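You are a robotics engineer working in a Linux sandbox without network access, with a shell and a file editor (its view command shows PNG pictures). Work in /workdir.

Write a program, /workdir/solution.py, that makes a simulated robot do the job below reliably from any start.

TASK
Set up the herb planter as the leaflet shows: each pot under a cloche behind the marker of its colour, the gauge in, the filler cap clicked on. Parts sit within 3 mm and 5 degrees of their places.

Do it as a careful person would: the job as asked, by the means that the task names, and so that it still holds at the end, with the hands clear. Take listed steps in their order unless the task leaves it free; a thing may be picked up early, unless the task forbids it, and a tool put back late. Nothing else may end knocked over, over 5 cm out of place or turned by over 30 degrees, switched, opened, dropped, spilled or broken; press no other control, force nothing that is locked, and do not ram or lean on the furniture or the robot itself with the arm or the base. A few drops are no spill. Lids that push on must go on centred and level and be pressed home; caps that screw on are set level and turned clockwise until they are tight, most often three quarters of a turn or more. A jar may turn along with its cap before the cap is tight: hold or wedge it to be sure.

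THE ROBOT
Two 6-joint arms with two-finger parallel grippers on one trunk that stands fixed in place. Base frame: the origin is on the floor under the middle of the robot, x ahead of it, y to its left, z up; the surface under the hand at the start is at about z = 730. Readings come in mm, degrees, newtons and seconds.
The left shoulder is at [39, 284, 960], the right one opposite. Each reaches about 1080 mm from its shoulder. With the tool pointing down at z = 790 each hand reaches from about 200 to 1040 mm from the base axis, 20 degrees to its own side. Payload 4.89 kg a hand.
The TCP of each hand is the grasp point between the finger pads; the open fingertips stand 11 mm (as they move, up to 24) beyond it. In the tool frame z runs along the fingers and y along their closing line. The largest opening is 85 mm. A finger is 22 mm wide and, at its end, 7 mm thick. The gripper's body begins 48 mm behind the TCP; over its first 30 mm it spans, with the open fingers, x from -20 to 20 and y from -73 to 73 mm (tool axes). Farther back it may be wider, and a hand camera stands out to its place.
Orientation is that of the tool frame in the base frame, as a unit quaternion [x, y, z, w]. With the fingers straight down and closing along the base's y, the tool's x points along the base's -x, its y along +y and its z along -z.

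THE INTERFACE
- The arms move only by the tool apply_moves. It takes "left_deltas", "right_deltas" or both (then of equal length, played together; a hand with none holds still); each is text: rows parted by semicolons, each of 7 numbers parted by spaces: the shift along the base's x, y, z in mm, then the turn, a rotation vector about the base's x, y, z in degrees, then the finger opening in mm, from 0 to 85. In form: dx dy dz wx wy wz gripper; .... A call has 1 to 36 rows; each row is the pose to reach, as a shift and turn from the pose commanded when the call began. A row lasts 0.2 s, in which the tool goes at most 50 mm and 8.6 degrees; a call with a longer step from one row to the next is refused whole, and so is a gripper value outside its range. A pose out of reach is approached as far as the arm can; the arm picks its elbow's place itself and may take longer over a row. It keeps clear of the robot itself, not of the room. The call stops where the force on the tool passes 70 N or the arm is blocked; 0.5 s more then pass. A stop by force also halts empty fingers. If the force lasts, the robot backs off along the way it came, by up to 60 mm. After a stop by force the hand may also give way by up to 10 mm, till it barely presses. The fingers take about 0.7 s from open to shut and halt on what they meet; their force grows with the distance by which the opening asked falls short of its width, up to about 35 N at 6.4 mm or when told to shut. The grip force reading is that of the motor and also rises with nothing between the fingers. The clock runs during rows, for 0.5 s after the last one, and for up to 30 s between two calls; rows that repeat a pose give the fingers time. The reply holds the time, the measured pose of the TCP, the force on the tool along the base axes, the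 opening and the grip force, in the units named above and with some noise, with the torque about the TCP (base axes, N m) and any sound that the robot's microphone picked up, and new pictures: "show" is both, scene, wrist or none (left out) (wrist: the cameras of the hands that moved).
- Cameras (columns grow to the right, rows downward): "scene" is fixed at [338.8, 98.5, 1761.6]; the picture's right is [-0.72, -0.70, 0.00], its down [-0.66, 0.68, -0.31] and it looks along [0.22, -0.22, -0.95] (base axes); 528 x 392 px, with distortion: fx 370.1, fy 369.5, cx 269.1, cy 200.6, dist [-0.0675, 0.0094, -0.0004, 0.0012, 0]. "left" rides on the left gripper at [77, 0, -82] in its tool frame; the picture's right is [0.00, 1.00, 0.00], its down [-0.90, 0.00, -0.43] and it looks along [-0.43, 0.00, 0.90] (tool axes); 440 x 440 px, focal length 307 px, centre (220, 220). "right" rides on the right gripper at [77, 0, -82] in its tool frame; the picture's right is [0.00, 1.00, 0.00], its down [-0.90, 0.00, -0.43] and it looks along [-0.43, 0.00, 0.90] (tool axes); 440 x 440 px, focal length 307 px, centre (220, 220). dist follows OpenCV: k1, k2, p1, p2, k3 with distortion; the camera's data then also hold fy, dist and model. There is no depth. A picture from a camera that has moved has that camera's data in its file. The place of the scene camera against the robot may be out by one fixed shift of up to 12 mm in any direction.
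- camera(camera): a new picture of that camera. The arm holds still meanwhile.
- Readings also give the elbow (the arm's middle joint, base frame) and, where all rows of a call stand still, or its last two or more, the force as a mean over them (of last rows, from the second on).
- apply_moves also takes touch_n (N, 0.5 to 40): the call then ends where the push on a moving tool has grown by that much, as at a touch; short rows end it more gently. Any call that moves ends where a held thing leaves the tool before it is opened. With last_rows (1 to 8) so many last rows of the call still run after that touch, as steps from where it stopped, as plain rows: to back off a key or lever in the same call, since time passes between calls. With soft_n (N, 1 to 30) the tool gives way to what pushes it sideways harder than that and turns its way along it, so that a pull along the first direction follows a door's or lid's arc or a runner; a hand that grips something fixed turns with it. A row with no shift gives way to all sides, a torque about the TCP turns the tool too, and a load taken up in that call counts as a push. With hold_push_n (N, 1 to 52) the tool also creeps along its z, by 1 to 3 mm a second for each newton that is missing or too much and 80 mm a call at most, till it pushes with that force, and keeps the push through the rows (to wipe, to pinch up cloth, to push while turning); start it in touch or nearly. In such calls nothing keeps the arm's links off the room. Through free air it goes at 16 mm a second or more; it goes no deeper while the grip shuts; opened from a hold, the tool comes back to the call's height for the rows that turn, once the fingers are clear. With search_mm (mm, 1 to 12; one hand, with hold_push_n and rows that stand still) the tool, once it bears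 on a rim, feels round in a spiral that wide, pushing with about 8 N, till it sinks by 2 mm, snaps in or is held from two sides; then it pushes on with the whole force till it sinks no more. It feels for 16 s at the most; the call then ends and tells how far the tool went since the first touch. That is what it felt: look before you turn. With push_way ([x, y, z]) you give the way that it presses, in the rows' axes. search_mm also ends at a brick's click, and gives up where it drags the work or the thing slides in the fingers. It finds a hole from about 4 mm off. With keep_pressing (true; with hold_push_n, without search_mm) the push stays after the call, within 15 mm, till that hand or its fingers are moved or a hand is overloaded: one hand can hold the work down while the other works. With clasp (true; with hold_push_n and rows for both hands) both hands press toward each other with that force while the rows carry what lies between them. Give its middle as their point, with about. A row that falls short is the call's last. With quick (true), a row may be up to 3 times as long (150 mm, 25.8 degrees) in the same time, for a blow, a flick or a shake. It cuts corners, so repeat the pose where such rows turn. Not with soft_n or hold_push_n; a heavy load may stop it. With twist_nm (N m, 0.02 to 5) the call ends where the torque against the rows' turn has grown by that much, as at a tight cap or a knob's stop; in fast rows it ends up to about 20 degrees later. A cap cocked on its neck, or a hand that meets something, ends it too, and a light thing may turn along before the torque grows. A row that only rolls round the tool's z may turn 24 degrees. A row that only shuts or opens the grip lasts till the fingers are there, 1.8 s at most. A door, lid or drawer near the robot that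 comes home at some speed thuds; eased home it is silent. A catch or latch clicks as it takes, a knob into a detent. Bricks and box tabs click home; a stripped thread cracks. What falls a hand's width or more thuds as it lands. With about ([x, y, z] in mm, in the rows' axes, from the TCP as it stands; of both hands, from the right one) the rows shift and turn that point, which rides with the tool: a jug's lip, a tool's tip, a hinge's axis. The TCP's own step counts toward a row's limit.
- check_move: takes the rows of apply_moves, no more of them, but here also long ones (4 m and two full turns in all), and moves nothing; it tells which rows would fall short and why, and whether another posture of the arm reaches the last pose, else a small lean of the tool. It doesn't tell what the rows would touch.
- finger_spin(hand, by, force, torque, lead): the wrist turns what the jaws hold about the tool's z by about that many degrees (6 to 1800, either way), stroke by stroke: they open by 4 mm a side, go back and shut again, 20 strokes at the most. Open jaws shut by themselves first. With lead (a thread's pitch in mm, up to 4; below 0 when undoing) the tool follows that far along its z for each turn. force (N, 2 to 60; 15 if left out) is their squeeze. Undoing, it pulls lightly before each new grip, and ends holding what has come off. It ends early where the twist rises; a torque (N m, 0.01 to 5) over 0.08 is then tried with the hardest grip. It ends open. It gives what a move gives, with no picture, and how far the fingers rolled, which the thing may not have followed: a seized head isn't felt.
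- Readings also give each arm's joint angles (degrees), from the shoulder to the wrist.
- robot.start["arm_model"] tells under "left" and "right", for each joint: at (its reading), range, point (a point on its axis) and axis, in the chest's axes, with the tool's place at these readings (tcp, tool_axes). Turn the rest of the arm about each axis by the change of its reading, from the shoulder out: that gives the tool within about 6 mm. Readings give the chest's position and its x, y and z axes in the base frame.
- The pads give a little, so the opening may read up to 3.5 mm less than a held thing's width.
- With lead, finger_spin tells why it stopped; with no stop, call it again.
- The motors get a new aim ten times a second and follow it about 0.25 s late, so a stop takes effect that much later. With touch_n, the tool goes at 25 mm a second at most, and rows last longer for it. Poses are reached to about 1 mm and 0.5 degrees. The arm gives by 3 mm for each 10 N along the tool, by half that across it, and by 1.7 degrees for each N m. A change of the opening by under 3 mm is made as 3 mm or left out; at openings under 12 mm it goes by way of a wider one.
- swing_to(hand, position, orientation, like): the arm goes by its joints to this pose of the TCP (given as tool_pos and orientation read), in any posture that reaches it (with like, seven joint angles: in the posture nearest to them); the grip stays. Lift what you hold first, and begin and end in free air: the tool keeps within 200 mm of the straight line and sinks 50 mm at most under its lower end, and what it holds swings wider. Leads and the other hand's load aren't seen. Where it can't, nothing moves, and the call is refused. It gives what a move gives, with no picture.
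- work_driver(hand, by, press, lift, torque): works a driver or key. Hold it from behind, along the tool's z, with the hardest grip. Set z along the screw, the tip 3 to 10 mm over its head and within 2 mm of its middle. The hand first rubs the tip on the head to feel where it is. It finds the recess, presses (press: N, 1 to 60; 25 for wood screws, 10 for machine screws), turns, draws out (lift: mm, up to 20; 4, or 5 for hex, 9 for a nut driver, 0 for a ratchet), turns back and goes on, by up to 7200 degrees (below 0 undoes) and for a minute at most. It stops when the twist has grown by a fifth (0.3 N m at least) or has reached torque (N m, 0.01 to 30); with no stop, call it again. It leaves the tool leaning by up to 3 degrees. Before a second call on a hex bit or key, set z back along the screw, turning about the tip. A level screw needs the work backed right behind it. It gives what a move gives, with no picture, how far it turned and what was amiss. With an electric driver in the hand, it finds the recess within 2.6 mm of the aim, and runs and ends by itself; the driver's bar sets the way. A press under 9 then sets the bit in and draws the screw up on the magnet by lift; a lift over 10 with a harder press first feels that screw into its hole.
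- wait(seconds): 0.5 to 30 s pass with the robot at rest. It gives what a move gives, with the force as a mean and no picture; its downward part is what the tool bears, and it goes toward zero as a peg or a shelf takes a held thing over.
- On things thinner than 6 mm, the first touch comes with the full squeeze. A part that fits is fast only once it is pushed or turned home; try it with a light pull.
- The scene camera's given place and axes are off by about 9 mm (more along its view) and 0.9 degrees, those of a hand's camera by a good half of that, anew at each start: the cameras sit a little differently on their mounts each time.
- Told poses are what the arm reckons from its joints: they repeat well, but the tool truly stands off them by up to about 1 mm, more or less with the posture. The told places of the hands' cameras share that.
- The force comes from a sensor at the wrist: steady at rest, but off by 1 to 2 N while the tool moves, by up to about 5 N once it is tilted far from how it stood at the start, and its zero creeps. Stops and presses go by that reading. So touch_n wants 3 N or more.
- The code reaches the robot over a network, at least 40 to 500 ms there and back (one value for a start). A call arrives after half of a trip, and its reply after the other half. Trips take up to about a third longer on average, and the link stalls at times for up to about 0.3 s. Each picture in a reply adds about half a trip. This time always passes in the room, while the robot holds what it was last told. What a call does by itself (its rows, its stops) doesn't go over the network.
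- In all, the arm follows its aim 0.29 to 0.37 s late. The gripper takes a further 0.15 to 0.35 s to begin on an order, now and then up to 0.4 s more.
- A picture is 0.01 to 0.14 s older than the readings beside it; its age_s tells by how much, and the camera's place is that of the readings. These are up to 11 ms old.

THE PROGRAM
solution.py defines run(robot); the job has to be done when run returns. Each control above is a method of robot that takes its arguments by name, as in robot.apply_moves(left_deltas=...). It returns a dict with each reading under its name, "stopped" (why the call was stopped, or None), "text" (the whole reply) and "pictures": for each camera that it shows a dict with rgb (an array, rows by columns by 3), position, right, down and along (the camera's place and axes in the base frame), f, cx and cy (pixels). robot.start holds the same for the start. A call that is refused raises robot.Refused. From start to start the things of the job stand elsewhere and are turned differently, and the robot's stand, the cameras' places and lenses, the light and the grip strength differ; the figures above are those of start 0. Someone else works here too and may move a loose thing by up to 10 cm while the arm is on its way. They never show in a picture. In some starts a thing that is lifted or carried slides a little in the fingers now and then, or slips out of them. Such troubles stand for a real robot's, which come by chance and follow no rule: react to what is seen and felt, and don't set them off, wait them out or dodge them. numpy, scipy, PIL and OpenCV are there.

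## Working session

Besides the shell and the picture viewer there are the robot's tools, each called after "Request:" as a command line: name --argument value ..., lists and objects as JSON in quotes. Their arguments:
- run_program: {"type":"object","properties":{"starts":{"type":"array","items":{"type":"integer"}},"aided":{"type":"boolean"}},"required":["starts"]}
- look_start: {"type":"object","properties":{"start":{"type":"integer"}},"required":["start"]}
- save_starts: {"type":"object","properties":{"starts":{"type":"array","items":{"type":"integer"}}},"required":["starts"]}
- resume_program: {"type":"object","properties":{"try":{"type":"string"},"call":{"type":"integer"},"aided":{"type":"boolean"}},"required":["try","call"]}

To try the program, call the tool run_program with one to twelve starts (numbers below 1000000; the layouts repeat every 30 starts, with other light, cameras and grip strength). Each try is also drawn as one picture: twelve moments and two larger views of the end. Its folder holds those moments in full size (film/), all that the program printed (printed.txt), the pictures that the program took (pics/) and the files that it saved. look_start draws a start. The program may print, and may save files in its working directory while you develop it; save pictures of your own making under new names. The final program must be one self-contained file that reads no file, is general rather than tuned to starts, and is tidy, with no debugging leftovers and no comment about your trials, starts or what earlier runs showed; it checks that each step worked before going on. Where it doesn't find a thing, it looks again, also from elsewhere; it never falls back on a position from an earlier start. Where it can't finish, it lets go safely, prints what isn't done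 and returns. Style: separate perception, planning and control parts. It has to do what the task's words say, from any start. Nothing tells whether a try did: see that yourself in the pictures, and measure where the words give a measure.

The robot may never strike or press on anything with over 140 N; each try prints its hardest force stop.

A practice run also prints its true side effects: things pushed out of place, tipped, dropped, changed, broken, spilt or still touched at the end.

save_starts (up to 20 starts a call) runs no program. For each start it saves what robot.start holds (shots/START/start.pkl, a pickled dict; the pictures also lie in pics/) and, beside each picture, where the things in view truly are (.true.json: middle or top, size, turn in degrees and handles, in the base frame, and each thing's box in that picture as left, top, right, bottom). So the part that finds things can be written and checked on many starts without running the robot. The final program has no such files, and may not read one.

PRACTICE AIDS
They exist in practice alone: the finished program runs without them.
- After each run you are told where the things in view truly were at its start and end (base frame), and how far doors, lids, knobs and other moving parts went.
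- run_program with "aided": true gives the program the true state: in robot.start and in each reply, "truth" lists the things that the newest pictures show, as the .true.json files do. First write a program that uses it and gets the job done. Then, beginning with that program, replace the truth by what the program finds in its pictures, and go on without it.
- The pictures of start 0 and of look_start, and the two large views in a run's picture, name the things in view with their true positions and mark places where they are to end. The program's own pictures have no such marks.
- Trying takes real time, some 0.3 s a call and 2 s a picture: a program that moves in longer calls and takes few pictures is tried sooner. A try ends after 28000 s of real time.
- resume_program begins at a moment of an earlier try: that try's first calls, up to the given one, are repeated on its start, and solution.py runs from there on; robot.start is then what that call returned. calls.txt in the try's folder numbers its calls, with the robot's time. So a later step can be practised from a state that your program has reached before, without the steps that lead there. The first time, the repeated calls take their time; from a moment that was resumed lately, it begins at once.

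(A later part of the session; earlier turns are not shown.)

```bash
cd /workdir && cat dev/src/50_plan.py
```

```text
SIDE_SIGN = {"left": 1.0, "right": -1.0}
TRAVEL_Z = 930.0        # the empty hand passes over everything at this height of the TCP
TROUGH_LIFT = 18.0
LEANS = (0, -7, -14, -21, -28, 14)
SHOVE_WAY = 70.0
HAND_OVER_WAY = 70.0    # how far the hands go along their fingers to meet and to part
WORK_SITE = (420.0, -20.0)


def park_pose(side):
    return shift(420, 570 * SIDE_SIGN[side], 1020) @ DOWN


def survey_poses(side, round_number):
    """Four poses from which a hand sees its half of the table; each round gives other ones."""
    ahead, aside = ((0, 0), (90, -90), (-60, 110))[round_number % 3]
    inner, outer = (-40, 230) if side == "left" else (-310, -590)
    stations = [(350, outer, 0), (650, outer, -12), (630, inner, -12), (350, inner, 0)]
    return [shift(x + ahead, y + aside, 1070) @ turn(y=pitch) @ DOWN for x, y, pitch in stations]


def facing_pose(point, distance, pitch):
    """The pose at which a hand's camera sees a point from the robot's side, clear of the fingers."""
    tool = turn(y=pitch) @ DOWN
    camera = tool @ MOUNT @ turn(x=8)
    return shift(*(point - distance * camera[:3, 2] - origin(camera))) @ tool


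def overview_pose(thing, grasp):
    """From where a thing and its neighbours are seen first; a marker that stands is seen from the side."""
    if thing.kind is TROUGH:
        return at_height(thing.pose @ shift(y=-grasp[1, 3]) @ grasp, TRAVEL_Z + 30)
    if thing.kind is MARKER and (thing.posture.on_edge or not thing.fallen):
        return at_height(thing.level_frame @ turn(z=-55) @ thing.posture.frame @ grasp, TRAVEL_Z - 40)
    return at_height(thing.pose @ grasp, max(TRAVEL_Z, (thing.pose @ grasp)[2, 3] + 70))


def hovering_pose(kinematics, point, height, roll):
    """The pose of a hand that points down at a point from this height over it, rolled so far from the arm's way."""
    return shift(*point) @ shift(z=height) @ turn(z=kinematics.heading(point) + roll) @ DOWN


def within_reach(kinematics, pose):
    """The pose, drawn toward the arm's base as far as it takes to reach it."""
    inward = unit((kinematics.base - origin(pose)) * [1, 1, 0])
    trials = (shift(*(way * inward)) @ pose for way in range(0, 300, 15))
    return next((trial for trial in trials if kinematics.solve(trial) is not None), pose)


def clearance(tool, gap, obstacles):
    """How far the hand at this pose stays from the obstacles."""
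    local = apply(inv(tool), obstacles)
    local = local[norm(local - [0, 0, -50], axis=1) < 170][:, None]
    boxes = hand_boxes(gap)
    return norm(np.maximum(np.maximum(boxes[:, 0] - local, local - boxes[:, 1]), 0), axis=2).min(initial=99)


def sight_room(tool, obstacles):
    """How far the obstacles stay from the line on which the hand's camera sees the fingertips."""
    eye, tips = apply(tool, [origin(MOUNT), (0, 0, 15)])
    way = unit(tips - eye)
    along = np.clip((obstacles - eye) @ way, 0, norm(tips - eye) - 30)
    return norm(obstacles - eye - along[:, None] * way, axis=1).min(initial=99)


def standing_near(obstacles, point):
    """The obstacles around a point, filled downward: a hand that is clear of them can also come down from above."""
    near = obstacles[norm((obstacles - point)[:, :2], axis=1) < 260]
    filled = np.vstack([near - depth * UP for depth in range(0, 50, 6)])
    return filled[filled[:, 2] > TABLE_Z]


def hand_cost(kinematics, tool, gap, obstacles):
    """Lower for a hand pose with more room, a free sight and a wrist nearer to the middle of its range."""
    room, sight = clearance(tool, gap, obstacles), sight_room(tool, obstacles)
    roll = wrap(yaw_of(tool @ DOWN) - kinematics.heading(origin(tool)))
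    return np.inf if room < 1.5 else 3 * max(0.0, 12 - room) + max(0.0, 15 - sight) + 0.03 * abs(roll)


def cheapest_in_reach(options):
    """Of options that are each a cost, an arm's kinematics, its poses and a result, the best result in reach."""
    for cost, kinematics, poses, result in sorted(options, key=lambda option: option[0]):
        if cost < np.inf and all(kinematics.solve(pose) is not None for pose in poses):
            return result
    return None


def carry_height(kind, obstacles):
    """The height of an upright thing's frame at which it passes over the obstacles."""
    return max(obstacles[:, 2].max(), BOARD_Z + 60) + 22 + kind.upright.rest


def grasp_pose(posture, flip, lean):
    """The tool's pose in the frame of a part that it holds, leaning about its closing line."""
    contact = 5.0
    rise = contact + 0.7 * PAD_HALF * abs(np.sin(np.radians(lean)))
    return (inv(posture.frame) @ shift(*posture.grip) @ shift(z=rise) @ turn(z=flip) @ turn(y=lean)
            @ shift(z=tip_reach(posture.width) - contact) @ DOWN)


def grasps(posture, leans):
    """Yields the ways to hold a part, each with its lean. A lying part's top is left free for the other hand."""
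    for flip, lean in itertools.product((0, 180) if posture.symmetry else (0,), leans):
        grasp = grasp_pose(posture, flip, lean)
        if not posture.lying or posture.on_edge or grasp[2, 2] > -0.08:
            yield grasp, lean


@dataclass
class Grip:
    spin: float         # the turn of the thing's frame, within its symmetry, that the grasp refers to
    grasp: np.ndarray
    opening: float


def plan_grip(kinematics, thing, obstacles, goal=None):
    """How this arm takes a thing, such that it also reaches the goal, if one is given; None if it cannot."""
    posture = thing.posture
    spins = [0] if thing.kind is MARKER else np.arange(0, 360, posture.symmetry or 15)
    lift = 55.0 if thing.kind is TROUGH else max(55.0, carry_height(thing.kind, obstacles) - thing.pose[2, 3])
    obstacles = standing_near(obstacles, origin(thing.pose))
    options = []
    for spin, (grasp, lean), spare in itertools.product(spins, grasps(posture, LEANS), (24, 12, 6)):
        grip = Grip(spin, grasp, min(FULL_OPENING, posture.width + spare))
        tool = thing.pose @ turn(z=spin) @ grasp
        poses = [tool, shift(z=lift) @ tool] + ([] if goal is None else [goal @ turn(z=spin) @ grasp])
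        cost = hand_cost(kinematics, tool, grip.opening, obstacles) + 0.5 * abs(lean) + 0.05 * (24 - spare) ** 2
        options.append((cost, kinematics, poses, grip))
    return cheapest_in_reach(options)


def plan_shove(kinematics, thing, obstacles):
    """The pose of the shut fingers at a thing that is hemmed in, and the way to shove it into the open. Or None.

    The fingertips go behind the thing where there is room, and else onto its back.
    """
    points = thing.points(thing.kind.bulk)
    middle, near, options = points.mean(0), standing_near(obstacles, points.mean(0)), []
    for heading in range(0, 360, 30):
        way = apply(turn(z=heading), (SHOVE_WAY, 0, 0))
        room = sum(norm((near - middle - share * way)[:, :2], axis=1).min(initial=90) for share in (0.5, 1))
        behind, top = ((middle - points) @ unit(way)).max() + 12, points[:, 2].max() - middle[2]
        for share, yaw, lean in itertools.product((1, 0.6, 0.3), (0, 90, 180, 270), (0, -21, 21)):
            tips = middle - share * behind * unit(way) + (1 - share ** 2) * top * UP
            tool = shift(*tips) @ turn(z=heading + yaw) @ turn(y=lean) @ shift(z=tip_reach(0)) @ DOWN
            poses = [tool, shift(*way) @ tool, at_height(tool, TRAVEL_Z)]
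            cost = sum(hand_cost(kinematics, pose, 0, near) for pose in poses[:2]) / 2
            options.append((cost + 0.5 * abs(lean) - 30 * share - room, kinematics, poses, (tool, way)))
    return cheapest_in_reach(options)


def plan_spin(kinematics, hold, seat, obstacles):
    """The turn about its axis with which a held thing best goes into its seat; None if the arm cannot."""
    posture = hold.posture
    lift = carry_height(hold.thing.kind, obstacles) - seat[2, 3]
    options = []
    for spin in range(0, 360, posture.symmetry or 15):
        tool = seat @ turn(z=spin) @ hold.grasp
        cost = hand_cost(kinematics, tool, release_opening(posture), obstacles)
        options.append((cost + 30 * bool(posture.symmetry and spin), kinematics, [tool, shift(z=lift) @ tool], spin))
    return cheapest_in_reach(options)


def release_opening(posture):
    return max(14.0, posture.width + 9)


def resting_pose(posture, grasp, point):
    """The pose in which a hand that faces ahead sets a part onto the table at this point."""
    pose = shift(*point[:2], TABLE_Z + posture.rest) @ posture.frame
    return pose @ inv(posture.frame) @ turn(z=-yaw_of(pose @ grasp @ DOWN)) @ posture.frame


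def crossing_grips(hold, posture):
    """The grips in this posture whose fingers close across those that hold a part and stay clear of them."""
    points = apply(hold.grasp, hand_points(hold.posture.width))
    for leans in ((0,), (-14, 14)):
        grips = [Grip(spin, grasp, posture.width + 12) for spin in (0, 180) for grasp, _ in grasps(posture, leans)]
        clear = [grip for grip in grips if clearance(turn(z=grip.spin) @ grip.grasp, grip.opening, points) > 1.5]
        if clear:
            break
    return clear


def plan_meeting(giver, taker, hold, posture, planter, obstacles):
    """The pose of a held part and the grip for handing it over: the tools make a V over a bare spot. Or None."""
    spots = [np.r_[planter[:2, 3] + offset, TRAVEL_Z]
             for offset in itertools.product((130, 170, 210), (-120, -60, 0, 60, 120))]
    spot = max(spots, key=lambda spot: min(90, norm((obstacles - spot)[:, :2], axis=1).min()) - 0.05 * abs(spot[1]))
    options = []
    for grip, heading in itertools.product(crossing_grips(hold, posture), (0, -20, 20, -40, 40)):
        giving, taking = hold.grasp, turn(z=grip.spin) @ grip.grasp
        apart = apply(turn(z=heading), unit(giver.base - taker.base))
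        axes = unit(np.array([-giving[:3, 2] - taking[:3, 2], taking[:3, 2] - giving[:3, 2]]))
        pose = np.eye(4)
        pose[:3, :3] = Rotation.align_vectors([UP, apart], axes)[0].as_matrix()
        pose[:3, 3] = spot - apply(pose, origin(giving))
        postures = [arm.solve(pose @ grasp @ shift(z=-back))
                    for arm, grasp in ((giver, giving), (taker, taking)) for back in (0, HAND_OVER_WAY)]
        if all(angles is not None for angles in postures):
            options.append((abs(heading) + 0.2 * max(abs(angles[5]) for angles in postures), pose, grip))
    return min(options, key=lambda option: option[0])[1:] if options else None


class TroughPlanner:
    """Finds a free place for the trough, square in front of the robot, and a way to it over the bare table."""

    def __init__(self, chart, room):
        self.chart, self.room = chart, room
        self.outline = resample(planter_outline(0), 25.0)[0]

    def crowding(self, state, wanted):
        """How far the trough at this x, y and yaw falls short of the wanted room."""
        points = apply(shift(*state[:2]) @ turn(z=state[2]), self.outline)
        columns, rows = np.clip(self.chart.cells(points).round(), 0, self.chart.size - 1).astype(int).T
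        return max(0.0, wanted - self.room[rows, columns].min())

    def site(self, arms):
        """The pose of the site, with the deck's rail toward the robot."""
        states = itertools.product(np.arange(320, 700, 10), np.arange(-200, 120, 20), [-90])
        for state in sorted(states, key=lambda s: 20 * self.crowding(s, 65) + norm(np.subtract(s[:2], WORK_SITE))):
            pose = shift(*state[:2], TABLE_Z) @ turn(z=state[2])
            ends = [at_height(shift(*apply(pose, (x, 0, 0))) @ DOWN, z)
                    for x in (-HALF_LENGTH, HALF_LENGTH) for z in (TROUGH_HEIGHT + TABLE_Z, 1000)]
            if all(kinematics.solve(end) is not None for kinematics in arms for end in ends):
                return pose if self.crowding(state, 10) == 0 else None
        return None

    def route(self, kinematics, start, site, grasp):
        """The trough's poses along the way with the most room, or None where the arm cannot follow any."""
        first = np.r_[start[:2, 3], yaw_of(start)]
        options = []
        for turning in wrap(yaw_of(site) - first[2], 180) + np.array([-180, 0, 180]):
            last = np.r_[site[:2, 3], first[2] + turning]
            for back, aside, share in itertools.product((0, 40, 80), (-60, -30, 0, 30, 60), (0, 0.25, 0.5, 0.75, 1)):
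                loose = first + (-back, aside, share * turning)
                for bend in (0, 0.5, 1):
                    drawn = np.array([last[0], loose[1], loose[2] + bend * (last[2] - loose[2])])
                    states = [first, loose, drawn, last]
                    way = np.vstack([np.linspace(a, b, 6)[1:] for a, b in zip(states, states[1:])])
                    cost = (sum(self.crowding(state, 45) ** 2 for state in way)
                            + 2 * abs(turning) + norm(np.diff(states, axis=0)[:, :2], axis=1).sum())
                    poses = [shift(x, y, TABLE_Z + TROUGH_LIFT) @ turn(z=yaw) for x, y, yaw in states[1:]]
                    options.append((cost, kinematics, [pose @ grasp for pose in poses], poses))
        return cheapest_in_reach(options)
```

```bash
cd /workdir && cat dev/src/68_handling.py
```

```text
# =============================================================================
# Control: taking parts and putting them in
# =============================================================================

class Picker:
    """Gets a part into a hand, held as it is needed upright."""

    def __init__(self, arms, scene, lookout):
        self.arms, self.scene, self.lookout = arms, scene, lookout

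    def choose_arm(self, thing, goal=None):
        obstacles = self.scene.obstacles(thing)
        for arm in self.arms.by_nearness(origin(thing.pose)):
            if plan_grip(arm.kinematics, thing, obstacles, goal) is not None:
                return arm
        self.make_room(thing)
        raise Setback("no hand can get at it")

    def make_room(self, thing):
        """Prepares the next try at a thing: it is sought anew, and first shoved into the open if it lies."""
        middle = origin(thing.level_frame)
        for arm in self.arms.by_nearness(middle) if thing.posture.lying else ():
            plan = plan_shove(arm.kinematics, thing, self.scene.obstacles(thing))
            if plan is not None:
                tool, way = plan
                self.arms.use(arm).rise()
                arm.grip(0)
                arm.travel(shift(z=50) @ tool)
                arm.lower(53, 2.0)
                arm.slide(-UP)
                arm.slide(way, 4.0, touch_n=12.0)
                break
        self.scene.lose(thing, middle)

    def aim(self, arm, thing, goal):
        """Brings the open hand over a thing, measures it from there and returns the grasp."""
        scene, views = self.scene, []
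        for _ in range(6):
            grip = plan_grip(arm.kinematics, thing, scene.obstacles(thing), goal)
            if grip is None:
                raise Setback("the hand cannot get at it")
            thing.pose = thing.pose @ turn(z=grip.spin)
            above = shift(z=55) @ thing.pose @ grip.grasp
            if views:
                arm.opening = grip.opening
                arm.travel(above, TRAVEL_Z if norm((origin(above) - origin(arm.pose))[:2]) > 30 else above[2, 3])
                views.append(arm.look())
            else:
                views.append(arm.look_from(overview_pose(thing, grip.grasp)))
            if not self.lookout.follow(thing, views[-2:]):
                views = views[-1:]
            elif len(views) > 1:
                return grip.grasp
            scene.follow_neighbours(thing, views[-1])
        raise Setback("it does not stay in one place")

    def reach_down(self, arm, thing, target):
        """Lowers the open fingers around a thing. Where they have to reach the ground, they feel for it."""
        posture = thing.posture
        arm.settle(at_height(target, arm.pose[2, 3]))
        to_ground = posture.rest + posture.grip[2] < 2.5
        if arm.lower(arm.pose[2, 3] - target[2, 3] - 8 * to_ground, 4.0):
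            raise Setback("a finger met something on the way down")
        if to_ground and arm.lower(16, 1.0):
            closing = tip_reach(posture.width) - tip_reach(arm.gap)
            target = at_height(target, arm.pose[2, 3] + closing + posture.rest + posture.grip[2])
        arm.settle(target)
        if not posture.lying and self.scene.is_gone(thing, arm.look()):
            raise Setback("it is not between the fingers")

    def shut(self, arm, thing, posture, pose):
        """Shuts the fingers on a thing at this pose, which they centre between them."""
        opening = arm.opening
        arm.grip(0)
        gap = arm.gap
        if not max(1.0, posture.width - 3.5) < gap < posture.width + 2.0:
            arm.grip(opening)
            raise Setback(f"the fingers shut to {gap:.0f} mm")
        local = inv(arm.pose) @ pose
        off_centre = apply(local @ inv(posture.frame), posture.grip)[1]
        grasp = inv(shift(y=-off_centre) @ local)
        arm.hold = Hold(thing, posture, pose, grasp, grasp)
        thing.pose, thing.done, thing.handled = None, False, True

    def push_flat(self, arm, thing):
        """Pushes a thing that stands on its edge between the open fingers over to the side with more room."""
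        obstacles = self.scene.obstacles(thing)
        way = max((side * 40 * thing.level_frame[:3, 1] for side in (-1, 1)),
                  key=lambda way: clearance(shift(*way) @ arm.pose, arm.gap, obstacles))
        arm.slide(way, 4.0, touch_n=arm.TOUCH_N)
        self.scene.lose(thing, origin(thing.level_frame))

    def pick(self, arm, thing, goal=None):
        self.arms.use(arm)
        grasp = self.aim(arm, thing, goal)
        try:
            self.reach_down(arm, thing, thing.pose @ grasp)
            if thing.posture.on_edge:
                self.push_flat(arm, thing)
                raise Setback("it stood on its edge and was pushed flat")
            self.shut(arm, thing, thing.posture, thing.pose)
        except Setback:
            if not thing.lost:
                self.make_room(thing)
            raise
        if thing.kind.large:
            self.scene.learn_grasp(arm.hold, arm.look())
        else:
            self.scene.learn_bias(arm.hold, arm.look())

    def fetch(self, thing, goal=None):
        """Lifts a part and returns the arm that then holds it."""
        arm = self.choose_arm(thing, goal)
        self.lookout.calibrate(arm)
        if thing.kind is DECK and not thing.handled:
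            self.lookout.measure_trough(self.arms.use(arm))
        self.pick(arm, thing, goal)
        arm.slide(34 * UP, 5.0)
        postures = thing.kind.postures
        for posture in postures[:postures.index(thing.posture)][::-1]:
            arm = self.hand_over(arm, posture)
        return arm

    def hand_over(self, giver, posture):
        """Has the other hand take a fallen part by the grip of this posture; returns that hand's arm."""
        scene, taker, hold = self.scene, self.arms.other(giver), giver.hold
        meeting = plan_meeting(giver.kinematics, taker.kinematics, hold, posture, scene.trough.pose,
                               scene.obstacles(hold.thing))
        if meeting is None:
            raise Setback("the hands cannot meet")
        pose, grip = meeting
        giver.travel(pose @ hold.grasp, step=30.0)
        scene.follow_held(hold, giver.look())
        pose = giver.held_pose @ turn(z=grip.spin)
        target = pose @ grip.grasp
        taker.opening = grip.opening
        taker.travel(target @ shift(z=-HAND_OVER_WAY))
        taker.settle(target @ shift(z=-HAND_OVER_WAY))
        try:
            if taker.slide(HAND_OVER_WAY * target[:3, 2], 3.0, touch_n=taker.TOUCH_N):
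                raise Setback("a finger of the other hand met something")
            taker.settle(target)
            self.shut(taker, hold.thing, posture, pose)
        except Setback:
            taker.slide(-HAND_OVER_WAY * target[:3, 2])
            taker.park()
            raise
        taker.hold.home = resting_pose(posture, grip.grasp, origin(pose))
        giver.hold = None
        giver.grip(release_opening(hold.posture))
        giver.slide(-HAND_OVER_WAY * giver.pose[:3, 2], 6.0)
        self.arms.use(taker)
        scene.learn_grasp(taker.hold, taker.look())
        return taker

    def free_hand(self, arm):
        """Leaves an arm empty and clear of the things: what it holds goes back to where it came from."""
        hold = arm.hold
        if hold is not None:
            try:
                if not hold.slipped:
                    self.set_down(arm)
            except Setback as setback:
                print(f"{hold.thing.name}: {setback}")
            self.scene.lose(hold.thing, origin(arm.held_pose))
            arm.let_go()
        arm.rise()

    def set_down(self, arm):
        hold = arm.hold
        lift = TROUGH_LIFT if hold.thing.kind is TROUGH else 34.0
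        above = shift(z=lift) @ hold.home @ hold.grasp
        arm.travel(above, above[2, 3] if hold.thing.kind is TROUGH else TRAVEL_Z + 40, 25.0)
        arm.settle(above)
        arm.lower(lift + 2, 1.5)


class Insertion:
    """Brings the part that an arm holds into its seat."""
    TRIES = 4
    PUSH_N = 10.0

    def __init__(self, arm, scene, lookout):
        self.arm, self.scene, self.lookout = arm, scene, lookout
        self.hold, self.thing = arm.hold, arm.hold.thing
        obstacles = scene.obstacles(self.thing)
        self.spin = plan_spin(arm.kinematics, self.hold, scene.seat(self.thing), obstacles)
        if self.spin is None:
            raise Setback("the hand cannot get at its seat")
        self.high = carry_height(self.thing.kind, obstacles) - self.seat[2, 3]

    @property
    def seat(self):
        return self.scene.seat(self.thing) @ turn(z=self.spin)

    @property
    def offset(self):
        """Where the part is, in its seat's frame."""
        return origin(inv(self.seat) @ self.arm.held_pose)

    def tool_over(self, height, behind=0.0):
        """The tool's pose with the part at this height over its seat, and so far behind it."""
        return shift(*(behind * self.scene.seat(self.thing)[:3, 1])) @ self.seat @ shift(z=height) @ self.hold.grasp

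    def go(self, pose, step=25.0):
        self.arm.travel(pose, self.tool_over(self.high)[2, 3], step)

    def watch(self):
        """Measures the part in the fingers and what it goes into; tells whether that has kept its place."""
        view = self.arm.look()
        self.scene.follow_held(self.hold, view)
        return self.lookout.follow(self.scene.base_of(self.thing), [view])

    def line_up(self):
        """Brings the part to just over its seat; tells whether it is there. The deck would hide its seat."""
        arm, entry = self.arm, self.thing.kind.entry
        if self.thing.kind is DECK:
            self.go(self.tool_over(self.high + 40, behind=115) @ shift(x=-90))
            if not self.watch():
                return False
        self.go(self.tool_over(self.high))
        if self.thing.kind is not DECK and not self.watch():
            return False
        arm.move(self.tool_over(entry + 9), 15.0)
        if self.thing.kind is not DECK and not self.watch():
            return False
        arm.settle(self.tool_over(entry + 3))
        return True

    def sink(self):
        """Lowers the part till it bears; tells whether that is in its seat."""
        arm, kind = self.arm, self.thing.kind
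        bears = (arm.lower(8, 1.0) or (self.offset[2] > 6 and arm.lower(self.offset[2] - 4, 2.5))
                 or arm.lower(self.offset[2] + 10, 1.0))
        if bears and 2.2 < self.offset[2] < kind.entry - 1.5:
            arm.lower(self.offset[2] + 3, 1.0, self.PUSH_N)
        elif bears and self.offset[2] > 2.2 and kind is not CLOCHE:
            arm.feel_way_down(self.PUSH_N)
        if not bears or (kind is not DECK and not self.watch()):
            return False
        return self.offset[2] < 0.4 * kind.entry and norm(self.offset[:2]) < (2.0 if kind is CLOCHE else 5.0)

    def run(self):
        if self.thing.kind is not DECK:
            self.go(self.tool_over(self.high, behind=110))
        for _ in range(self.TRIES):
            if self.line_up() and self.sink():
                self.arm.let_go()
                return
        raise Setback("it does not go into its seat")
```

```bash
cd /workdir && cat dev/src/30_scene.py
```

```text
# =============================================================================
# Perception: the things on the table
# =============================================================================

WORK_CENTRE, WORK_REACH = (650.0, -170.0), 780.0
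SEAT_TOLERANCE = np.array([2.5, 2.5, 4.0])  # pictures from above tell heights less well


@dataclass
class Hold:
    """A thing in the fingers."""
    thing: Thing
    posture: Posture        # the one whose grip the fingers have
    home: np.ndarray        # where it can be set down again
    taken: np.ndarray       # the tool's pose in the thing's frame when the fingers shut
    grasp: np.ndarray       # the same now
    bias: np.ndarray = field(default_factory=shift)     # what the picture was off by while the pose was known
    slipped: bool = False


class Scene:
    """What is known of the table and the parts."""

    def __init__(self):
        self.trough = Thing("the trough", TROUGH, "beige")
        self.deck = Thing("the deck", DECK, "grey", shift(z=TROUGH_HEIGHT + DECK_PLATE))
        self.cap = Thing("the filler cap", CAP, "teal", shift(*NECK))
        self.pots = [Thing(f"the {colour} pot", POT, colour) for colour in HERB_COLOURS]
        self.markers = [Thing(f"the {colour} marker", MARKER, colour) for colour in HERB_COLOURS]
        self.gauge = Thing("the gauge", GAUGE, "white", shift(*SOCKET, SOCKET_TOP - GAUGE.entry))
        self.cloches = [Thing(f"cloche {number}", CLOCHE, "green") for number in (1, 2, 3)]
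        self.chart = Chart(WORK_CENTRE, WORK_REACH, 5.0)
        self.table = self.leaflet = None    # their outlines on the table's level
        self.fixtures = {}                  # points on what stays in place: edges, racks and the stand
        self.arrange(HERB_COLOURS)

    def arrange(self, colours):
        """Gives the herbs their places, in this order toward the filler end."""
        for things in (self.pots, self.markers):
            things.sort(key=lambda thing: colours.index(thing.colour))
        for x, pot, marker, cloche in zip(HOLE_X, self.pots, self.markers, self.cloches):
            pot.place = shift(x, HOLE_Y, -POT.entry)
            marker.place = shift(x, RAIL_Y, RAIL_TOP - MARKER.entry)
            cloche.place = shift(x, HOLE_Y, 0)

    @property
    def fittings(self):
        """What goes onto the deck before the cloches, in the order of the leaflet."""
        return [self.cap, *self.pots, *self.markers, self.gauge]

    @property
    def parts(self):
        return self.fittings + self.cloches

    @property
    def things(self):
        return [self.trough, self.deck, *self.parts]

    def others(self, thing):
        return [other for other in self.things if other.name != thing.name and other.pose is not None]

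    def obstacles(self, thing):
        """Points on all other things."""
        return np.vstack([np.zeros((1, 3)), *self.fixtures.values(),
                          *(other.points(other.kind.bulk) for other in self.others(thing))])

    def base_of(self, thing):
        return self.trough if thing.kind is DECK else self.deck

    def seat(self, thing):
        return self.base_of(thing).pose @ thing.place

    def ground_levels(self, thing):
        """The heights on which a thing may rest."""
        if thing.kind is TROUGH:
            return [TABLE_Z]
        if thing.done:
            return [thing.pose[2, 3] - thing.posture.rest]
        if thing.kind.holder and not thing.handled:
            return [BOARD_Z]
        if thing.kind is DECK:
            return [BOARD_Z, TABLE_Z + TROUGH_HEIGHT - DECK_LIP]
        on_deck = (0, RAIL_TOP - MARKER.upright.rest) if thing.kind is MARKER else (0,)
        return [BOARD_Z, TABLE_Z] + [self.deck.pose[2, 3] + z for z in on_deck if self.deck.done]

    def note(self, thing, pose, posture):
        """Notes how a thing rests; what is built together with it moves along."""
        if thing.kind.large and thing.done and self.deck.done:
            change = pose @ inv(thing.pose)
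            for other in self.others(thing):
                if other.done:
                    other.pose = change @ other.pose
        thing.pose, thing.posture, thing.last_seen = pose, posture, None
        if thing.kind.holder and not thing.handled:
            self.fixtures[thing.name] = thing.points(thing.kind.holder)

    def lose(self, thing, point):
        """Notes that a thing has to be sought, first near this point. The planter is kept where it was."""
        thing.last_seen = point
        if not (thing.kind.large and thing.done):
            thing.pose, thing.done = None, False

    # ---- shapes ----

    def edges(self, thing, eye):
        if thing.kind is TROUGH:
            return trough_edges(eye)
        if thing.kind is not DECK:
            return part_edges(thing, eye)
        riders = [(part, inv(self.deck.pose) @ part.pose) for part in self.parts if part.done]
        groups = deck_edges(eye, thing.done)
        for part, pose in riders:
            if part.kind in (CAP, POT):
                groups += [edges.moved(pose).where(slice(None, None, 3))
                           for edges in part_edges(part, apply(inv(pose), eye))]
        for part, pose in riders:
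            groups = [edges.unhidden(eye, part.kind.solids, pose) for edges in groups]
        return groups

    def shape(self, thing):
        """A thing's edges as a function of the eye, less what the things around it hide."""
        screens = [other for other in self.others(thing)
                   if not other.kind.large and not (other.done and thing.kind is DECK)
                   and distance(other.pose, thing.pose) < (260 if thing.kind.large else 130)]

        def edges_from(eye):
            groups = self.edges(thing, eye)
            for screen in screens:
                groups = [edges.unhidden(eye, screen.kind.solids, inv(thing.pose) @ screen.pose) for edges in groups]
            return groups
        return edges_from

    # ---- things at rest ----

    def fit(self, thing, views, reach=8.0):
        """Fits a thing that rests at about its pose."""
        shape, guess, level = self.shape(thing), thing.pose, inv(thing.posture.frame)
        yaw = 5.0 if thing.posture.symmetry else 0.01

        def fit_near(pose, height):
            guesses = [pose @ shift(x=x) for x in thing.posture.slack]
            return best_fit(shape, views, guesses, (8, 8, height, 0.01, 0.01, yaw), reach, level)

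        if thing.kind is DECK and not thing.done:
            return fit_shape(shape, views, guess, (8, 8, 3, 0.5, 0.5, yaw), reach)
        grounds = self.ground_levels(thing)
        if len(grounds) > 1 and views[-1].camera.calibrated:
            guess = fit_near(guess, 4.0).pose
            foot = (guess @ level)[2, 3] - thing.posture.rest
            guess = shift(z=min((ground - foot for ground in grounds), key=abs)) @ guess
        return fit_near(guess, 0.01)

    def measure(self, thing, views):
        """Measures a thing where it was last seen; tells whether it is there."""
        fit = self.fit(thing, views)
        if fit.good:
            self.note(thing, fit.pose, thing.posture)
        return fit.good or (thing.done and fit.glimpsed and distance(fit.pose, thing.pose) < 2.0)

    def is_gone(self, thing, view):
        """Whether a view shows that a thing is no longer at its pose."""
        fit = self.fit(thing, [view])
        return not (fit.hidden or (fit.glimpsed and distance(fit.pose, thing.pose) < (5 if thing.kind.large else 3)))

    def follow(self, thing, views):
        """Measures a thing at or near where it was; tells whether it has kept its place. It may be lost."""
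        before = thing.pose
        if self.measure(thing, views):
            return distance(thing.pose, before) < 5.0
        if not self.find(thing, views[-1:], origin(before), 130):
            self.lose(thing, origin(before))
        return False

    def follow_neighbours(self, thing, view):
        """Measures the loose things around a thing, as far as the view shows them."""
        for other in self.others(thing):
            if (other.kind in (CAP, POT, CLOCHE) and not other.done and distance(other.pose, thing.pose) < 200
                    and view.shows(other.points(other.kind.bulk)).mean() > 0.8 and not self.measure(other, [view])):
                self.find(other, [view], origin(other.pose), 130)

    def in_seat(self, thing, views):
        """Tells whether views from two places show a part in its seat rather than on top of it, and notes it."""
        seat, upright = self.seat(thing), thing.kind.upright
        shape = self.shape(replace(thing, pose=seat, posture=upright, done=True))
        if thing.kind is DECK:
            # Only in the trough does the deck lie level at this height, even if it has pushed the trough along.
            fit = fit_shape(shape, views, seat, (8, 8, 2, 1, 1, 5), 14)
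            seat = shift(*fit.pose[:2, 3], seat[2, 3]) @ turn(z=yaw_of(fit.pose))
        else:
            guesses = [seat @ shift(x, 0, z) for z in (0, thing.kind.entry) for x in upright.slack]
            fit = best_fit(shape, views, guesses, (8, 8, 2, 0.01, 0.01, 5 if upright.symmetry else 0.01))
        error, lean = inv(seat) @ fit.pose, 1.2 if thing.kind is DECK else 4.0
        if not fit.good or norm(origin(error) / SEAT_TOLERANCE) > 1 or norm(rotvec(error)) > lean:
            return False
        self.note(thing, seat, upright)
        self.base_of(thing).pose = seat @ inv(thing.place)
        thing.done = True
        return True

    # ---- finding ----

    def take_stock(self, views):
        """Maps the table and the leaflet, and seeks all things that are missing."""
        if self.table is None:
            green = self.chart.share(views, [view.mask("table") for view in views], TABLE_Z)
            self.table = self.chart.largest_patch(green > 0.1)
        for thing in self.things:
            if self.table is not None and thing.lost:
                self.find(thing, views)
            if self.leaflet is None and self.trough.pose is not None:
                paper = [binary_fill_holes(view.mask("white") & ~self.trough_pixels(view)) for view in views]
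                self.leaflet = self.chart.largest_patch(self.chart.share(views, paper, TABLE_Z) > 0.4)
        for name, outline in (("the table", self.table), ("the leaflet", self.leaflet)):
            if outline is not None:
                self.fixtures[name] = resample(np.c_[outline, np.full(len(outline), TABLE_Z + 1)], 10.0)[0]

    def note_boards(self, views, centre):
        """Notes the boards' edges around the centre: where their wood meets the table."""
        chart, z = Chart(centre, 300, 3.0), BOARD_Z - 4
        wood, table = (broad(chart.share(views, [view.mask(colour) for view in views], z) > 0.4)
                       for colour in ("wood", "table"))
        rows, columns = np.nonzero(wood & cv2.dilate(table, np.ones((13, 13), np.uint8)))
        self.fixtures["the boards"] = np.c_[chart.point(columns, rows), np.full(len(rows), z)]

    def trough_pixels(self, view):
        return view.silhouette([apply(self.trough.pose, TROUGH.pieces[0].corners)], 5)

    def plausible(self, thing):
        """Whether a thing may rest at its pose: on the table, off the leaflet's pictures and not in another's place."""
        point = origin(thing.level_frame)
        if depth_within(self.table, point) < 50:
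            return False
        if thing.kind is not TROUGH and self.leaflet is not None and depth_within(self.leaflet, point) > -15:
            return False
        if thing.kind.large:
            return True
        on_deck = point[2] - thing.posture.rest > BOARD_Z + 20
        if self.deck.done and on_deck != (depth_within(self.deck.points(DECK.bulk[:1]), point) > 0):
            return False
        return all(norm((other.points(other.kind.bulk) - point)[:, :2], axis=1).min() > 13
                   for other in self.others(thing) if not other.kind.large and other.kind is not MARKER)

    def guesses(self, thing, views, centre, reach):
        """Yields the likely ways in which a thing rests near the centre, each with a score."""
        for posture in thing.kind.postures[:None if thing.handled else 1]:
            trial = replace(thing, posture=posture)
            for ground in self.ground_levels(trial)[:None if thing.handled else 1]:
                found = [(replace(trial, pose=frame @ posture.frame), score)
                         for frame, score in itertools.islice(seek(thing, posture, views, centre, reach, ground), 40)]
                yield from [entry for entry in found if self.plausible(entry[0])][:4]

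    def headings(self, thing, views):
        """The two ways to turn a lying thing in which the most of its edges show."""
        def matched(trial):
            matches = [match_shape(view, self.shape(trial), trial.pose, 3) for view in views]
            return sum((abs(match.errors(trial.pose)) < 2.0).sum() for match in matches)

        trials = [replace(thing, pose=thing.level_frame @ turn(z=spin) @ thing.posture.frame)
                  for spin in range(0, 360, 6)]
        best = max(trials, key=matched)
        return [best, trials[trials.index(best) - len(trials) // 2]]

    def find(self, thing, views, centre=WORK_CENTRE, reach=WORK_REACH):
        """Seeks a thing within reach of the centre; tells whether it was found."""
        rated = []
        for guess, score in self.guesses(thing, views, centre, reach):
            section = apply(guess.level_frame, guess.posture.section[0])
            nearest = sorted(views, key=lambda view: norm(view.eye - section[0]) - 500 * view.shows(section).mean())[:2]
            together = all(view.camera.calibrated for view in nearest)
            for trial in self.headings(guess, nearest) if guess.posture.lying else [guess]:
                for group in [nearest] if together else [[view] for view in nearest]:
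                    fit = self.fit(trial, group, 14 if thing.kind.large else 5)
                    if fit.good:
                        rated.append((score + 2 * fit.share + 0.3 * np.log(fit.count), fit.pose, guess.posture))
        if rated:
            self.note(thing, *max(rated, key=lambda entry: entry[0])[1:])
        return bool(rated)

    def room(self, views):
        """For each cell of the chart, the distance to whatever is neither bare table nor the trough."""
        bare, seen, covered = (np.zeros((self.chart.size,) * 2, bool) for _ in range(3))
        for view in views:
            trough = self.trough_pixels(view)
            bare |= self.chart.draw(view, view.mask("table") & ~trough, TABLE_Z) > 0.5
            seen |= self.chart.draw(view, view.unhidden & ~trough, TABLE_Z) > 0.5
            covered |= self.chart.draw(view, trough, TABLE_Z) > 0.5
        free = cv2.medianBlur((bare | (covered & ~seen)).astype(np.uint8), 3)
        columns, rows = np.clip(self.chart.cells(self.obstacles(self.trough)), 0, self.chart.size - 1).astype(int).T
        free[rows, columns] = 0
        inside, outside = (cv2.distanceTransform(mask, cv2.DIST_L2, 5) for mask in (free, 1 - free))
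        return self.chart.cell * (inside - outside)

    # ---- things in the hand ----

    def fit_held(self, hold, view, leeway, may_have_slid=False):
        guess = view.tool @ inv(hold.taken) @ inv(hold.bias)
        shape = self.shape(replace(hold.thing, pose=guess, posture=hold.posture))
        pivot = inv(hold.posture.frame) @ shift(*hold.posture.grip)
        if may_have_slid:
            guess = seek_slide(shape, view, guess, -pivot[:3, 2])
        return fit_shape(shape, [view], guess, leeway, 3.0 if may_have_slid else 8.0, pivot)

    def learn_grasp(self, hold, view):
        """Takes from the picture how a thing sits in the fingers."""
        leeway = (3, 1, 3, 1, 3, 0.5) if hold.thing.kind.large else (2, 0.3, 2, 0.3, 2, 0.01)
        fit = self.fit_held(hold, view, leeway)
        if fit.shows:
            hold.taken = hold.grasp = inv(fit.pose) @ view.tool

    def learn_bias(self, hold, view):
        """Notes how a thing shows in the fingers while its pose is still known."""
        fit = self.fit_held(hold, view, (2, 0.3, 1, 0.3, 0.5, 0.01))
        if fit.shows:
            hold.bias = inv(fit.pose) @ view.tool @ inv(hold.taken)

    def follow_held(self, hold, view):
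        """Notes how far a thing has slid in the fingers since they shut, and what it hides."""
        fit = self.fit_held(hold, view, (0.4, 0.2, 2, 0.1, 0.5, 0.01), may_have_slid=True)
        if fit.shows:
            grasp = inv(fit.pose @ hold.bias) @ view.tool
            hold.grasp = grasp if distance(grasp, hold.taken) > 0.8 else hold.taken
        view.load = hold.thing.kind.solids, view.tool @ inv(hold.grasp)
```

```bash
cd /workdir && cat dev/src/60_arm.py dev/src/65_lookout.py dev/src/70_job.py
```

```text
# =============================================================================
# Control: the arms
# =============================================================================

class Setback(Exception):
    """A step did not go as it should; the message tells how."""


class Arm:
    """One arm with its gripper and camera."""
    TOUCH_N = 4.0

    def __init__(self, robot, side):
        self.robot, self.side = robot, side
        self.kinematics = Kinematics(robot.start, side)
        self.opening = FULL_OPENING
        self.hold = None
        self.snaps = 0
        self._read(robot.start)
        picture = robot.start["pictures"][side]
        self.camera = Camera(apply(inv(self.pose), picture["position"]))
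        seek_fingers(View(picture, self.camera, self.gap))

    def _read(self, reply):
        self.pose = shift(*reply[self.side + "_tool_pos"])
        self.pose[:3, :3] = Rotation.from_quat(reply[self.side + "_orientation"]).as_matrix()
        self.gap = float(reply[self.side + "_finger_gap"])
        self.force = np.array(reply.get(self.side + "_mean force", reply[self.side + "_contact_force"]), float)
        self.joints = np.array(reply[self.side + "_joint angles"], float)[self.kinematics.used]
        self.snaps += "snap" in str(reply.get("heard", ""))
        return reply

    @property
    def held_pose(self):
        return self.pose @ inv(self.hold.grasp)

    def send(self, rows, **options):
        """Plays rows of a shift and a turn; tells whether a touch ended them."""
        text = "; ".join(" ".join("%.3f" % value for value in (*row, self.opening)) for row in rows)
        try:
            stopped = self._read(self.robot.apply_moves(**{self.side + "_deltas": text}, **options))["stopped"]
        except self.robot.Refused as refusal:
            raise Setback(f"a move was refused: {refusal}") from refusal
        if self.hold is not None and (self.gap < 0.5 * self.hold.posture.width or "left the tool" in str(stopped)):
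            self.hold.slipped = True
            raise Setback("it slipped out of the fingers")
        if stopped and not options:
            raise Setback(stopped)
        return bool(stopped)

    def look(self):
        return View(self.robot.camera(camera=self.side)["pictures"][self.side], self.camera, self.gap)

    def move(self, target, step=40.0):
        """Goes to a pose in a straight line, rolling the way that the wrist allows."""
        start = self.pose
        travel = origin(target) - origin(start)
        yaw = wrap(yaw_of(target @ inv(start)))
        goal = self.kinematics.solve(target) if abs(yaw) > 45 else None
        if goal is not None:
            swing = (goal[0] - self.joints[0]) * self.kinematics.axes[0][2]
            roll = (goal[5] - self.joints[5]) * np.sign(self.kinematics.axes[5][2])
            yaw += 360 * round((swing + roll - yaw) / 360)
        lean = rotvec(turn(z=-yaw) @ target @ inv(start))
        count = int(np.ceil(1.3 * max(norm(travel) / step, (abs(yaw) + norm(lean)) / min(8.0, step / 4), 0.1)))
        shares = np.interp(np.arange(1, count + 1) / count, (0, 0.15, 0.85, 1), (0, 0.06, 0.94, 1))
        done = 0.0
        for begin in range(0, count, 20):
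            base = turn(z=done * yaw) @ turn(*(done * lean))
            rows = [np.r_[(share - done) * travel, rotvec(turn(z=share * yaw) @ turn(*(share * lean)) @ inv(base))]
                    for share in shares[begin:begin + 20]]
            done = shares[begin:begin + 20][-1]
            self.send(rows + rows[-1:] * int(done == 1.0))

    def is_at(self, target, tolerance):
        return distance(target, self.pose) < tolerance and norm(rotvec(target @ inv(self.pose))) < tolerance

    def travel(self, target, height=TRAVEL_Z, step=40.0):
        """Goes to a pose by way of this height at least."""
        rise, over = (at_height(pose, max(height, pose[2, 3])) for pose in (self.pose, target))
        for pose in (rise, over, target):
            if not self.is_at(pose, 2.0):
                self.move(pose, step)

    def rise(self):
        if self.pose[2, 3] < TRAVEL_Z - 2:
            self.move(at_height(self.pose, TRAVEL_Z))

    def look_from(self, pose, height=TRAVEL_Z):
        """Looks with the empty hand from this pose, or from as near to it as the arm reaches."""
        if self.pose[2, 3] < height - 2:
            self.move(at_height(self.pose, height))
        self.opening = FULL_OPENING
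        self.travel(within_reach(self.kinematics, pose), height)
        if self.gap < FULL_OPENING - 2:
            self.grip(FULL_OPENING)
        return self.look()

    def settle(self, target):
        """Goes to a pose close by and takes out what the arm misses it by."""
        for _ in range(3):
            if not self.is_at(target, 0.25):
                self.move(target, step=15.0)

    def slide(self, travel, step=10.0, **options):
        """Shifts the tool from where it is commanded to be; tells whether a touch ended that."""
        count = max(1, int(np.ceil(norm(travel) / step)))
        for begin in range(0, count, 34):
            rows = [np.r_[np.multiply(travel, (k + 1) / count), 0, 0, 0] for k in range(min(34, count - begin))]
            if self.send(rows + rows[-1:], **options):
                return True
        return False

    def lower(self, depth, step, force=TOUCH_N):
        """Goes straight down; tells whether a touch ended that."""
        return self.slide((0, 0, -depth), step, touch_n=force)

    def feel_way_down(self, push):
        """Feels round for the way into a seat, and pushes into it."""
        self.send([np.zeros(6)] * 3, hold_push_n=push, search_mm=4.0, push_way=[0, 0, -1])

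    def grip(self, opening):
        self.opening = float(np.clip(opening, 0, FULL_OPENING))
        self.send([np.zeros(6)] * 3)

    def let_go(self):
        """Opens the fingers a little and draws them off the thing."""
        posture, self.hold = self.hold.posture, None
        self.grip(release_opening(posture))
        self.slide(25 * UP, 6.0)
        self.slide(50 * UP, 25.0)

    def park(self):
        if not self.is_at(park_pose(self.side), 5.0):
            self.rise()
            self.opening = FULL_OPENING
            self.travel(park_pose(self.side))


class Arms:
    """Both arms. While one of them works, the other waits aside."""

    def __init__(self, robot):
        self.both = [Arm(robot, side) for side in SIDE_SIGN]
        self.working = self.both[0]

    def __iter__(self):
        return iter(self.both)

    def other(self, arm):
        return self.both[1 - self.both.index(arm)]

    def by_nearness(self, point):
        return sorted(self.both, key=lambda arm: norm((arm.kinematics.base - point)[:2]))

    def use(self, arm):
        self.other(arm).park()
        self.working = arm
        return arm
# =============================================================================
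# Control: looking around
# =============================================================================

class Lookout:
    """Moves the empty hands to where their cameras see what has to be known."""

    def __init__(self, arms, scene):
        self.arms, self.scene = arms, scene
        self.surveys = 0

    def survey(self):
        """Looks over the whole table, from other places each time, for all that is missing."""
        views = []
        for arm in self.arms:
            self.arms.use(arm)
            own = [arm.look_from(pose) for pose in survey_poses(arm.side, self.surveys)]
            if self.surveys == 0:
                arm.camera.balance(own)
            views += own
        self.surveys += 1
        self.scene.take_stock(views)
        return views

    def study_leaflet(self, views):
        """Takes the order of the herbs from the leaflet's view from above; tells whether these views led to it."""
        for view in views:
            panel = leaflet_panel(view)
            if panel is not None:
                middle = view.on_plane(np.argwhere(panel).mean(0)[::-1], TABLE_Z + 40)
                arm = self.arms.use(self.arms.by_nearness(middle)[0])
                colours = read_leaflet(arm.look_from(facing_pose(middle, 330, -15))) or read_leaflet(view)
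                if colours:
                    self.scene.arrange(colours)
                    return True
        return False

    def follow(self, thing, views):
        """Measures a thing in new views; tells whether it has kept its place."""
        kept = self.scene.follow(thing, views)
        if thing.lost:
            raise Setback(f"{thing.name} is not where it was")
        return kept

    def calibrate(self, arm):
        """Calibrates an arm's camera on the deck, which it sees from three sides."""
        if arm.camera.calibrated:
            return
        deck = self.scene.deck
        self.arms.use(arm)
        poses = [hovering_pose(arm.kinematics, origin(deck.pose), 150, roll) for roll in (-85, 85, 0)]
        views = [arm.look_from(pose, pose[2, 3] if index else TRAVEL_Z) for index, pose in enumerate(poses)]
        self.follow(deck, views[-1:])
        before = arm.camera.offset
        if calibrate(views, self.scene.shape(deck), deck.pose) < 0.7:
            arm.camera.offset = before
            raise Setback("the views of the deck do not agree")
        arm.camera.calibrated = True
        self.scene.measure(deck, views)

    def measure_trough(self, arm):
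        """Measures the trough in views of both its ends."""
        trough = self.scene.trough
        square = min((trough.pose @ turn(z=spin) for spin in (-90, 90)), key=lambda pose: abs(yaw_of(pose)))
        self.follow(trough, [arm.look_from(at_height(square @ shift(y=y) @ DOWN, TRAVEL_Z)) for y in (-70, 70)])

    def look_twice(self, arm, point, height, rolls):
        self.arms.use(arm)
        return [arm.look_from(hovering_pose(arm.kinematics, point, height, roll)) for roll in rolls]

    def search(self, thing):
        """Seeks a lost thing, first around where it was last seen, then all over the table."""
        scene = self.scene
        may_be_in = thing.handled and thing.place is not None
        if thing.last_seen is not None:
            centre = np.r_[thing.last_seen[:2], TABLE_Z]
            views = self.look_twice(self.arms.by_nearness(centre)[0], centre, 240, (-50, 50))
            scene.note_boards(views, centre)
            if (may_be_in and scene.in_seat(thing, views)) or scene.find(thing, views, centre, 250):
                return
        if may_be_in and self.inspect(thing):
            return
        self.survey()
        if thing.lost:
            raise Setback(f"{thing.name} is nowhere to be seen")

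    def inspect(self, thing):
        """Looks at a part's seat from two sides; tells whether it sits there."""
        scene = self.scene
        point = np.r_[scene.seat(thing)[:2, 3], TABLE_Z]
        views = self.look_twice(self.arms.by_nearness(point)[0], point, 220, (-60, 60))
        if thing.kind is not DECK:
            self.follow(scene.deck, views)
        return scene.in_seat(thing, views)
# =============================================================================
# Control: the job
# =============================================================================

class Job:
    """The leaflet's steps, each tried again where its check fails."""
    TRIES = 6

    def __init__(self, robot):
        self.arms = Arms(robot)
        self.scene = Scene()
        self.lookout = Lookout(self.arms, self.scene)
        self.picker = Picker(self.arms, self.scene, self.lookout)
        self.survey_views = None

    @property
    def cap_clicked(self):
        return any(arm.snaps for arm in self.arms)

    def run(self):
        scene = self.scene
        for _ in range(3):
            self.survey_views = self.lookout.survey()
            if self.lookout.study_leaflet(self.survey_views):
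                break
        else:
            print("The leaflet could not be read; the pots are only matched to their markers.")
        if not (self.attempt(scene.trough, self.draw_trough) and self.attempt(scene.deck, self.install)):
            return
        self.install_all(scene.fittings)
        self.install_all(scene.parts)

    def install_all(self, parts):
        """Puts in those of these parts that are missing, and once more where the review finds fault."""
        scene = self.scene
        for _ in range(2):
            for part in parts:
                if not part.done and (part.kind is not CLOCHE or scene.pots[scene.cloches.index(part)].done):
                    self.attempt(part, self.install)
            self.attempt(scene.deck, self.review)
            if all(part.done for part in parts):
                return

    def attempt(self, thing, step):
        for _ in range(self.TRIES):
            try:
                for needed in (self.scene.base_of(thing), thing):
                    if needed.lost:
                        self.lookout.search(needed)
                step(thing)
                return True
            except Setback as setback:
                print(f"{thing.name}: {setback}")
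                for arm in self.arms:
                    self.picker.free_hand(arm)
        return False

    def finish(self):
        for arm in self.arms:
            self.picker.free_hand(arm)
        for arm in self.arms:
            arm.park()

    def report(self):
        missing = [f"{thing.name} is not in its place" for thing in self.scene.things if not thing.done]
        missing += [] if self.cap_clicked else ["the filler cap was not heard to click on"]
        print(f"Not done: {'; '.join(missing)}." if missing else "The planter is set up.")

    # ---- the steps ----

    def draw_trough(self, trough):
        """Carries the trough, low over the table, to where both arms reach all of it."""
        views, self.survey_views = self.survey_views or self.lookout.survey(), None
        planner = TroughPlanner(self.scene.chart, self.scene.room(views))
        site = planner.site([arm.kinematics for arm in self.arms])
        if site is None:
            raise Setback("there is no free place for it")
        arm = self.picker.choose_arm(trough)
        self.picker.pick(arm, trough)
        route = planner.route(arm.kinematics, arm.hold.home, site, arm.hold.grasp)
        if route is None:
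            raise Setback("the arm cannot carry it to a free place")
        arm.slide(TROUGH_LIFT * UP, 5.0)
        for pose in route:
            arm.move(pose @ arm.hold.grasp, 25.0)
        arm.lower(TROUGH_LIFT + 1, 2.0)
        arm.let_go()
        self.scene.note(trough, site, TROUGH.upright)
        self.lookout.measure_trough(arm)
        if distance(trough.pose, site) > 25:
            raise Setback("it has not come to its place")
        trough.done = True

    def install(self, thing):
        """Takes a part, puts it into its seat and checks that it sits there."""
        scene = self.scene
        if scene.deck.done:
            for arm in self.arms:
                self.lookout.calibrate(arm)
        if not thing.done:
            arm = self.picker.fetch(thing, scene.seat(thing) if thing.kind is DECK else None)
            Insertion(arm, scene, self.lookout).run()
            self.check(arm, thing)
        if thing is scene.cap and not self.cap_clicked:
            self.press_cap()

    def check(self, arm, thing):
        """Looks whether a part that has just been let go sits in its seat."""
        scene = self.scene
        scene.lose(thing, origin(scene.seat(thing)))
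        above = at_height(arm.pose, max(TRAVEL_Z, arm.pose[2, 3]))
        aside = np.copysign(75, above[:3, 1] @ scene.seat(thing)[:3, 1])
        views = [arm.look_from(pose) for pose in (above, above @ shift(y=aside))]
        if thing.kind is not DECK:
            self.lookout.follow(scene.deck, views)
        if not (scene.in_seat(thing, views) or self.lookout.inspect(thing)):
            raise Setback("it does not sit in its seat")

    def press_cap(self):
        """Presses on the cap with the shut fingers till it snaps on."""
        cap = self.scene.cap
        arm = self.arms.use(self.arms.working)
        self.lookout.follow(self.scene.deck, [arm.look_from(hovering_pose(arm.kinematics, origin(cap.pose), 140, 0))])
        arm.grip(0)
        above = hovering_pose(arm.kinematics, origin(cap.pose), CAP_TOP + tip_reach(0) + 7, 0)
        arm.travel(above)
        arm.settle(above)
        unloaded = arm.force[2]
        arm.lower(12, 1.0)
        pushed = 0.0
        while not self.cap_clicked and arm.force[2] - unloaded < 52 and pushed < 24:
            arm.slide(-3 * UP, 1.0)
            pushed += 3
        arm.slide((pushed + 45) * UP, 8.0)
        if not self.cap_clicked:
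            raise Setback("it did not snap on")

    def review(self, deck):
        """Looks over the whole planter; a part that is not seen in its seat has to be put in again."""
        scene, arm = self.scene, self.arms.working
        points = apply(deck.pose, [(-70, -60, 0), (70, -60, 0)])
        views = [arm.look_from(hovering_pose(arm.kinematics, point, 190, 0)) for point in points]
        self.lookout.follow(deck, views)
        for part in scene.parts:
            if part.done and not (scene.in_seat(part, views) or self.lookout.inspect(part)):
                scene.lose(part, origin(part.pose))


def run(robot):
    job = Job(robot)
    try:
        job.run()
    except Setback as setback:
        print(f"Stopped early: {setback}")
    try:
        job.finish()
    except Setback as setback:
        print(f"The hands could not be cleared: {setback}")
    job.report()
```

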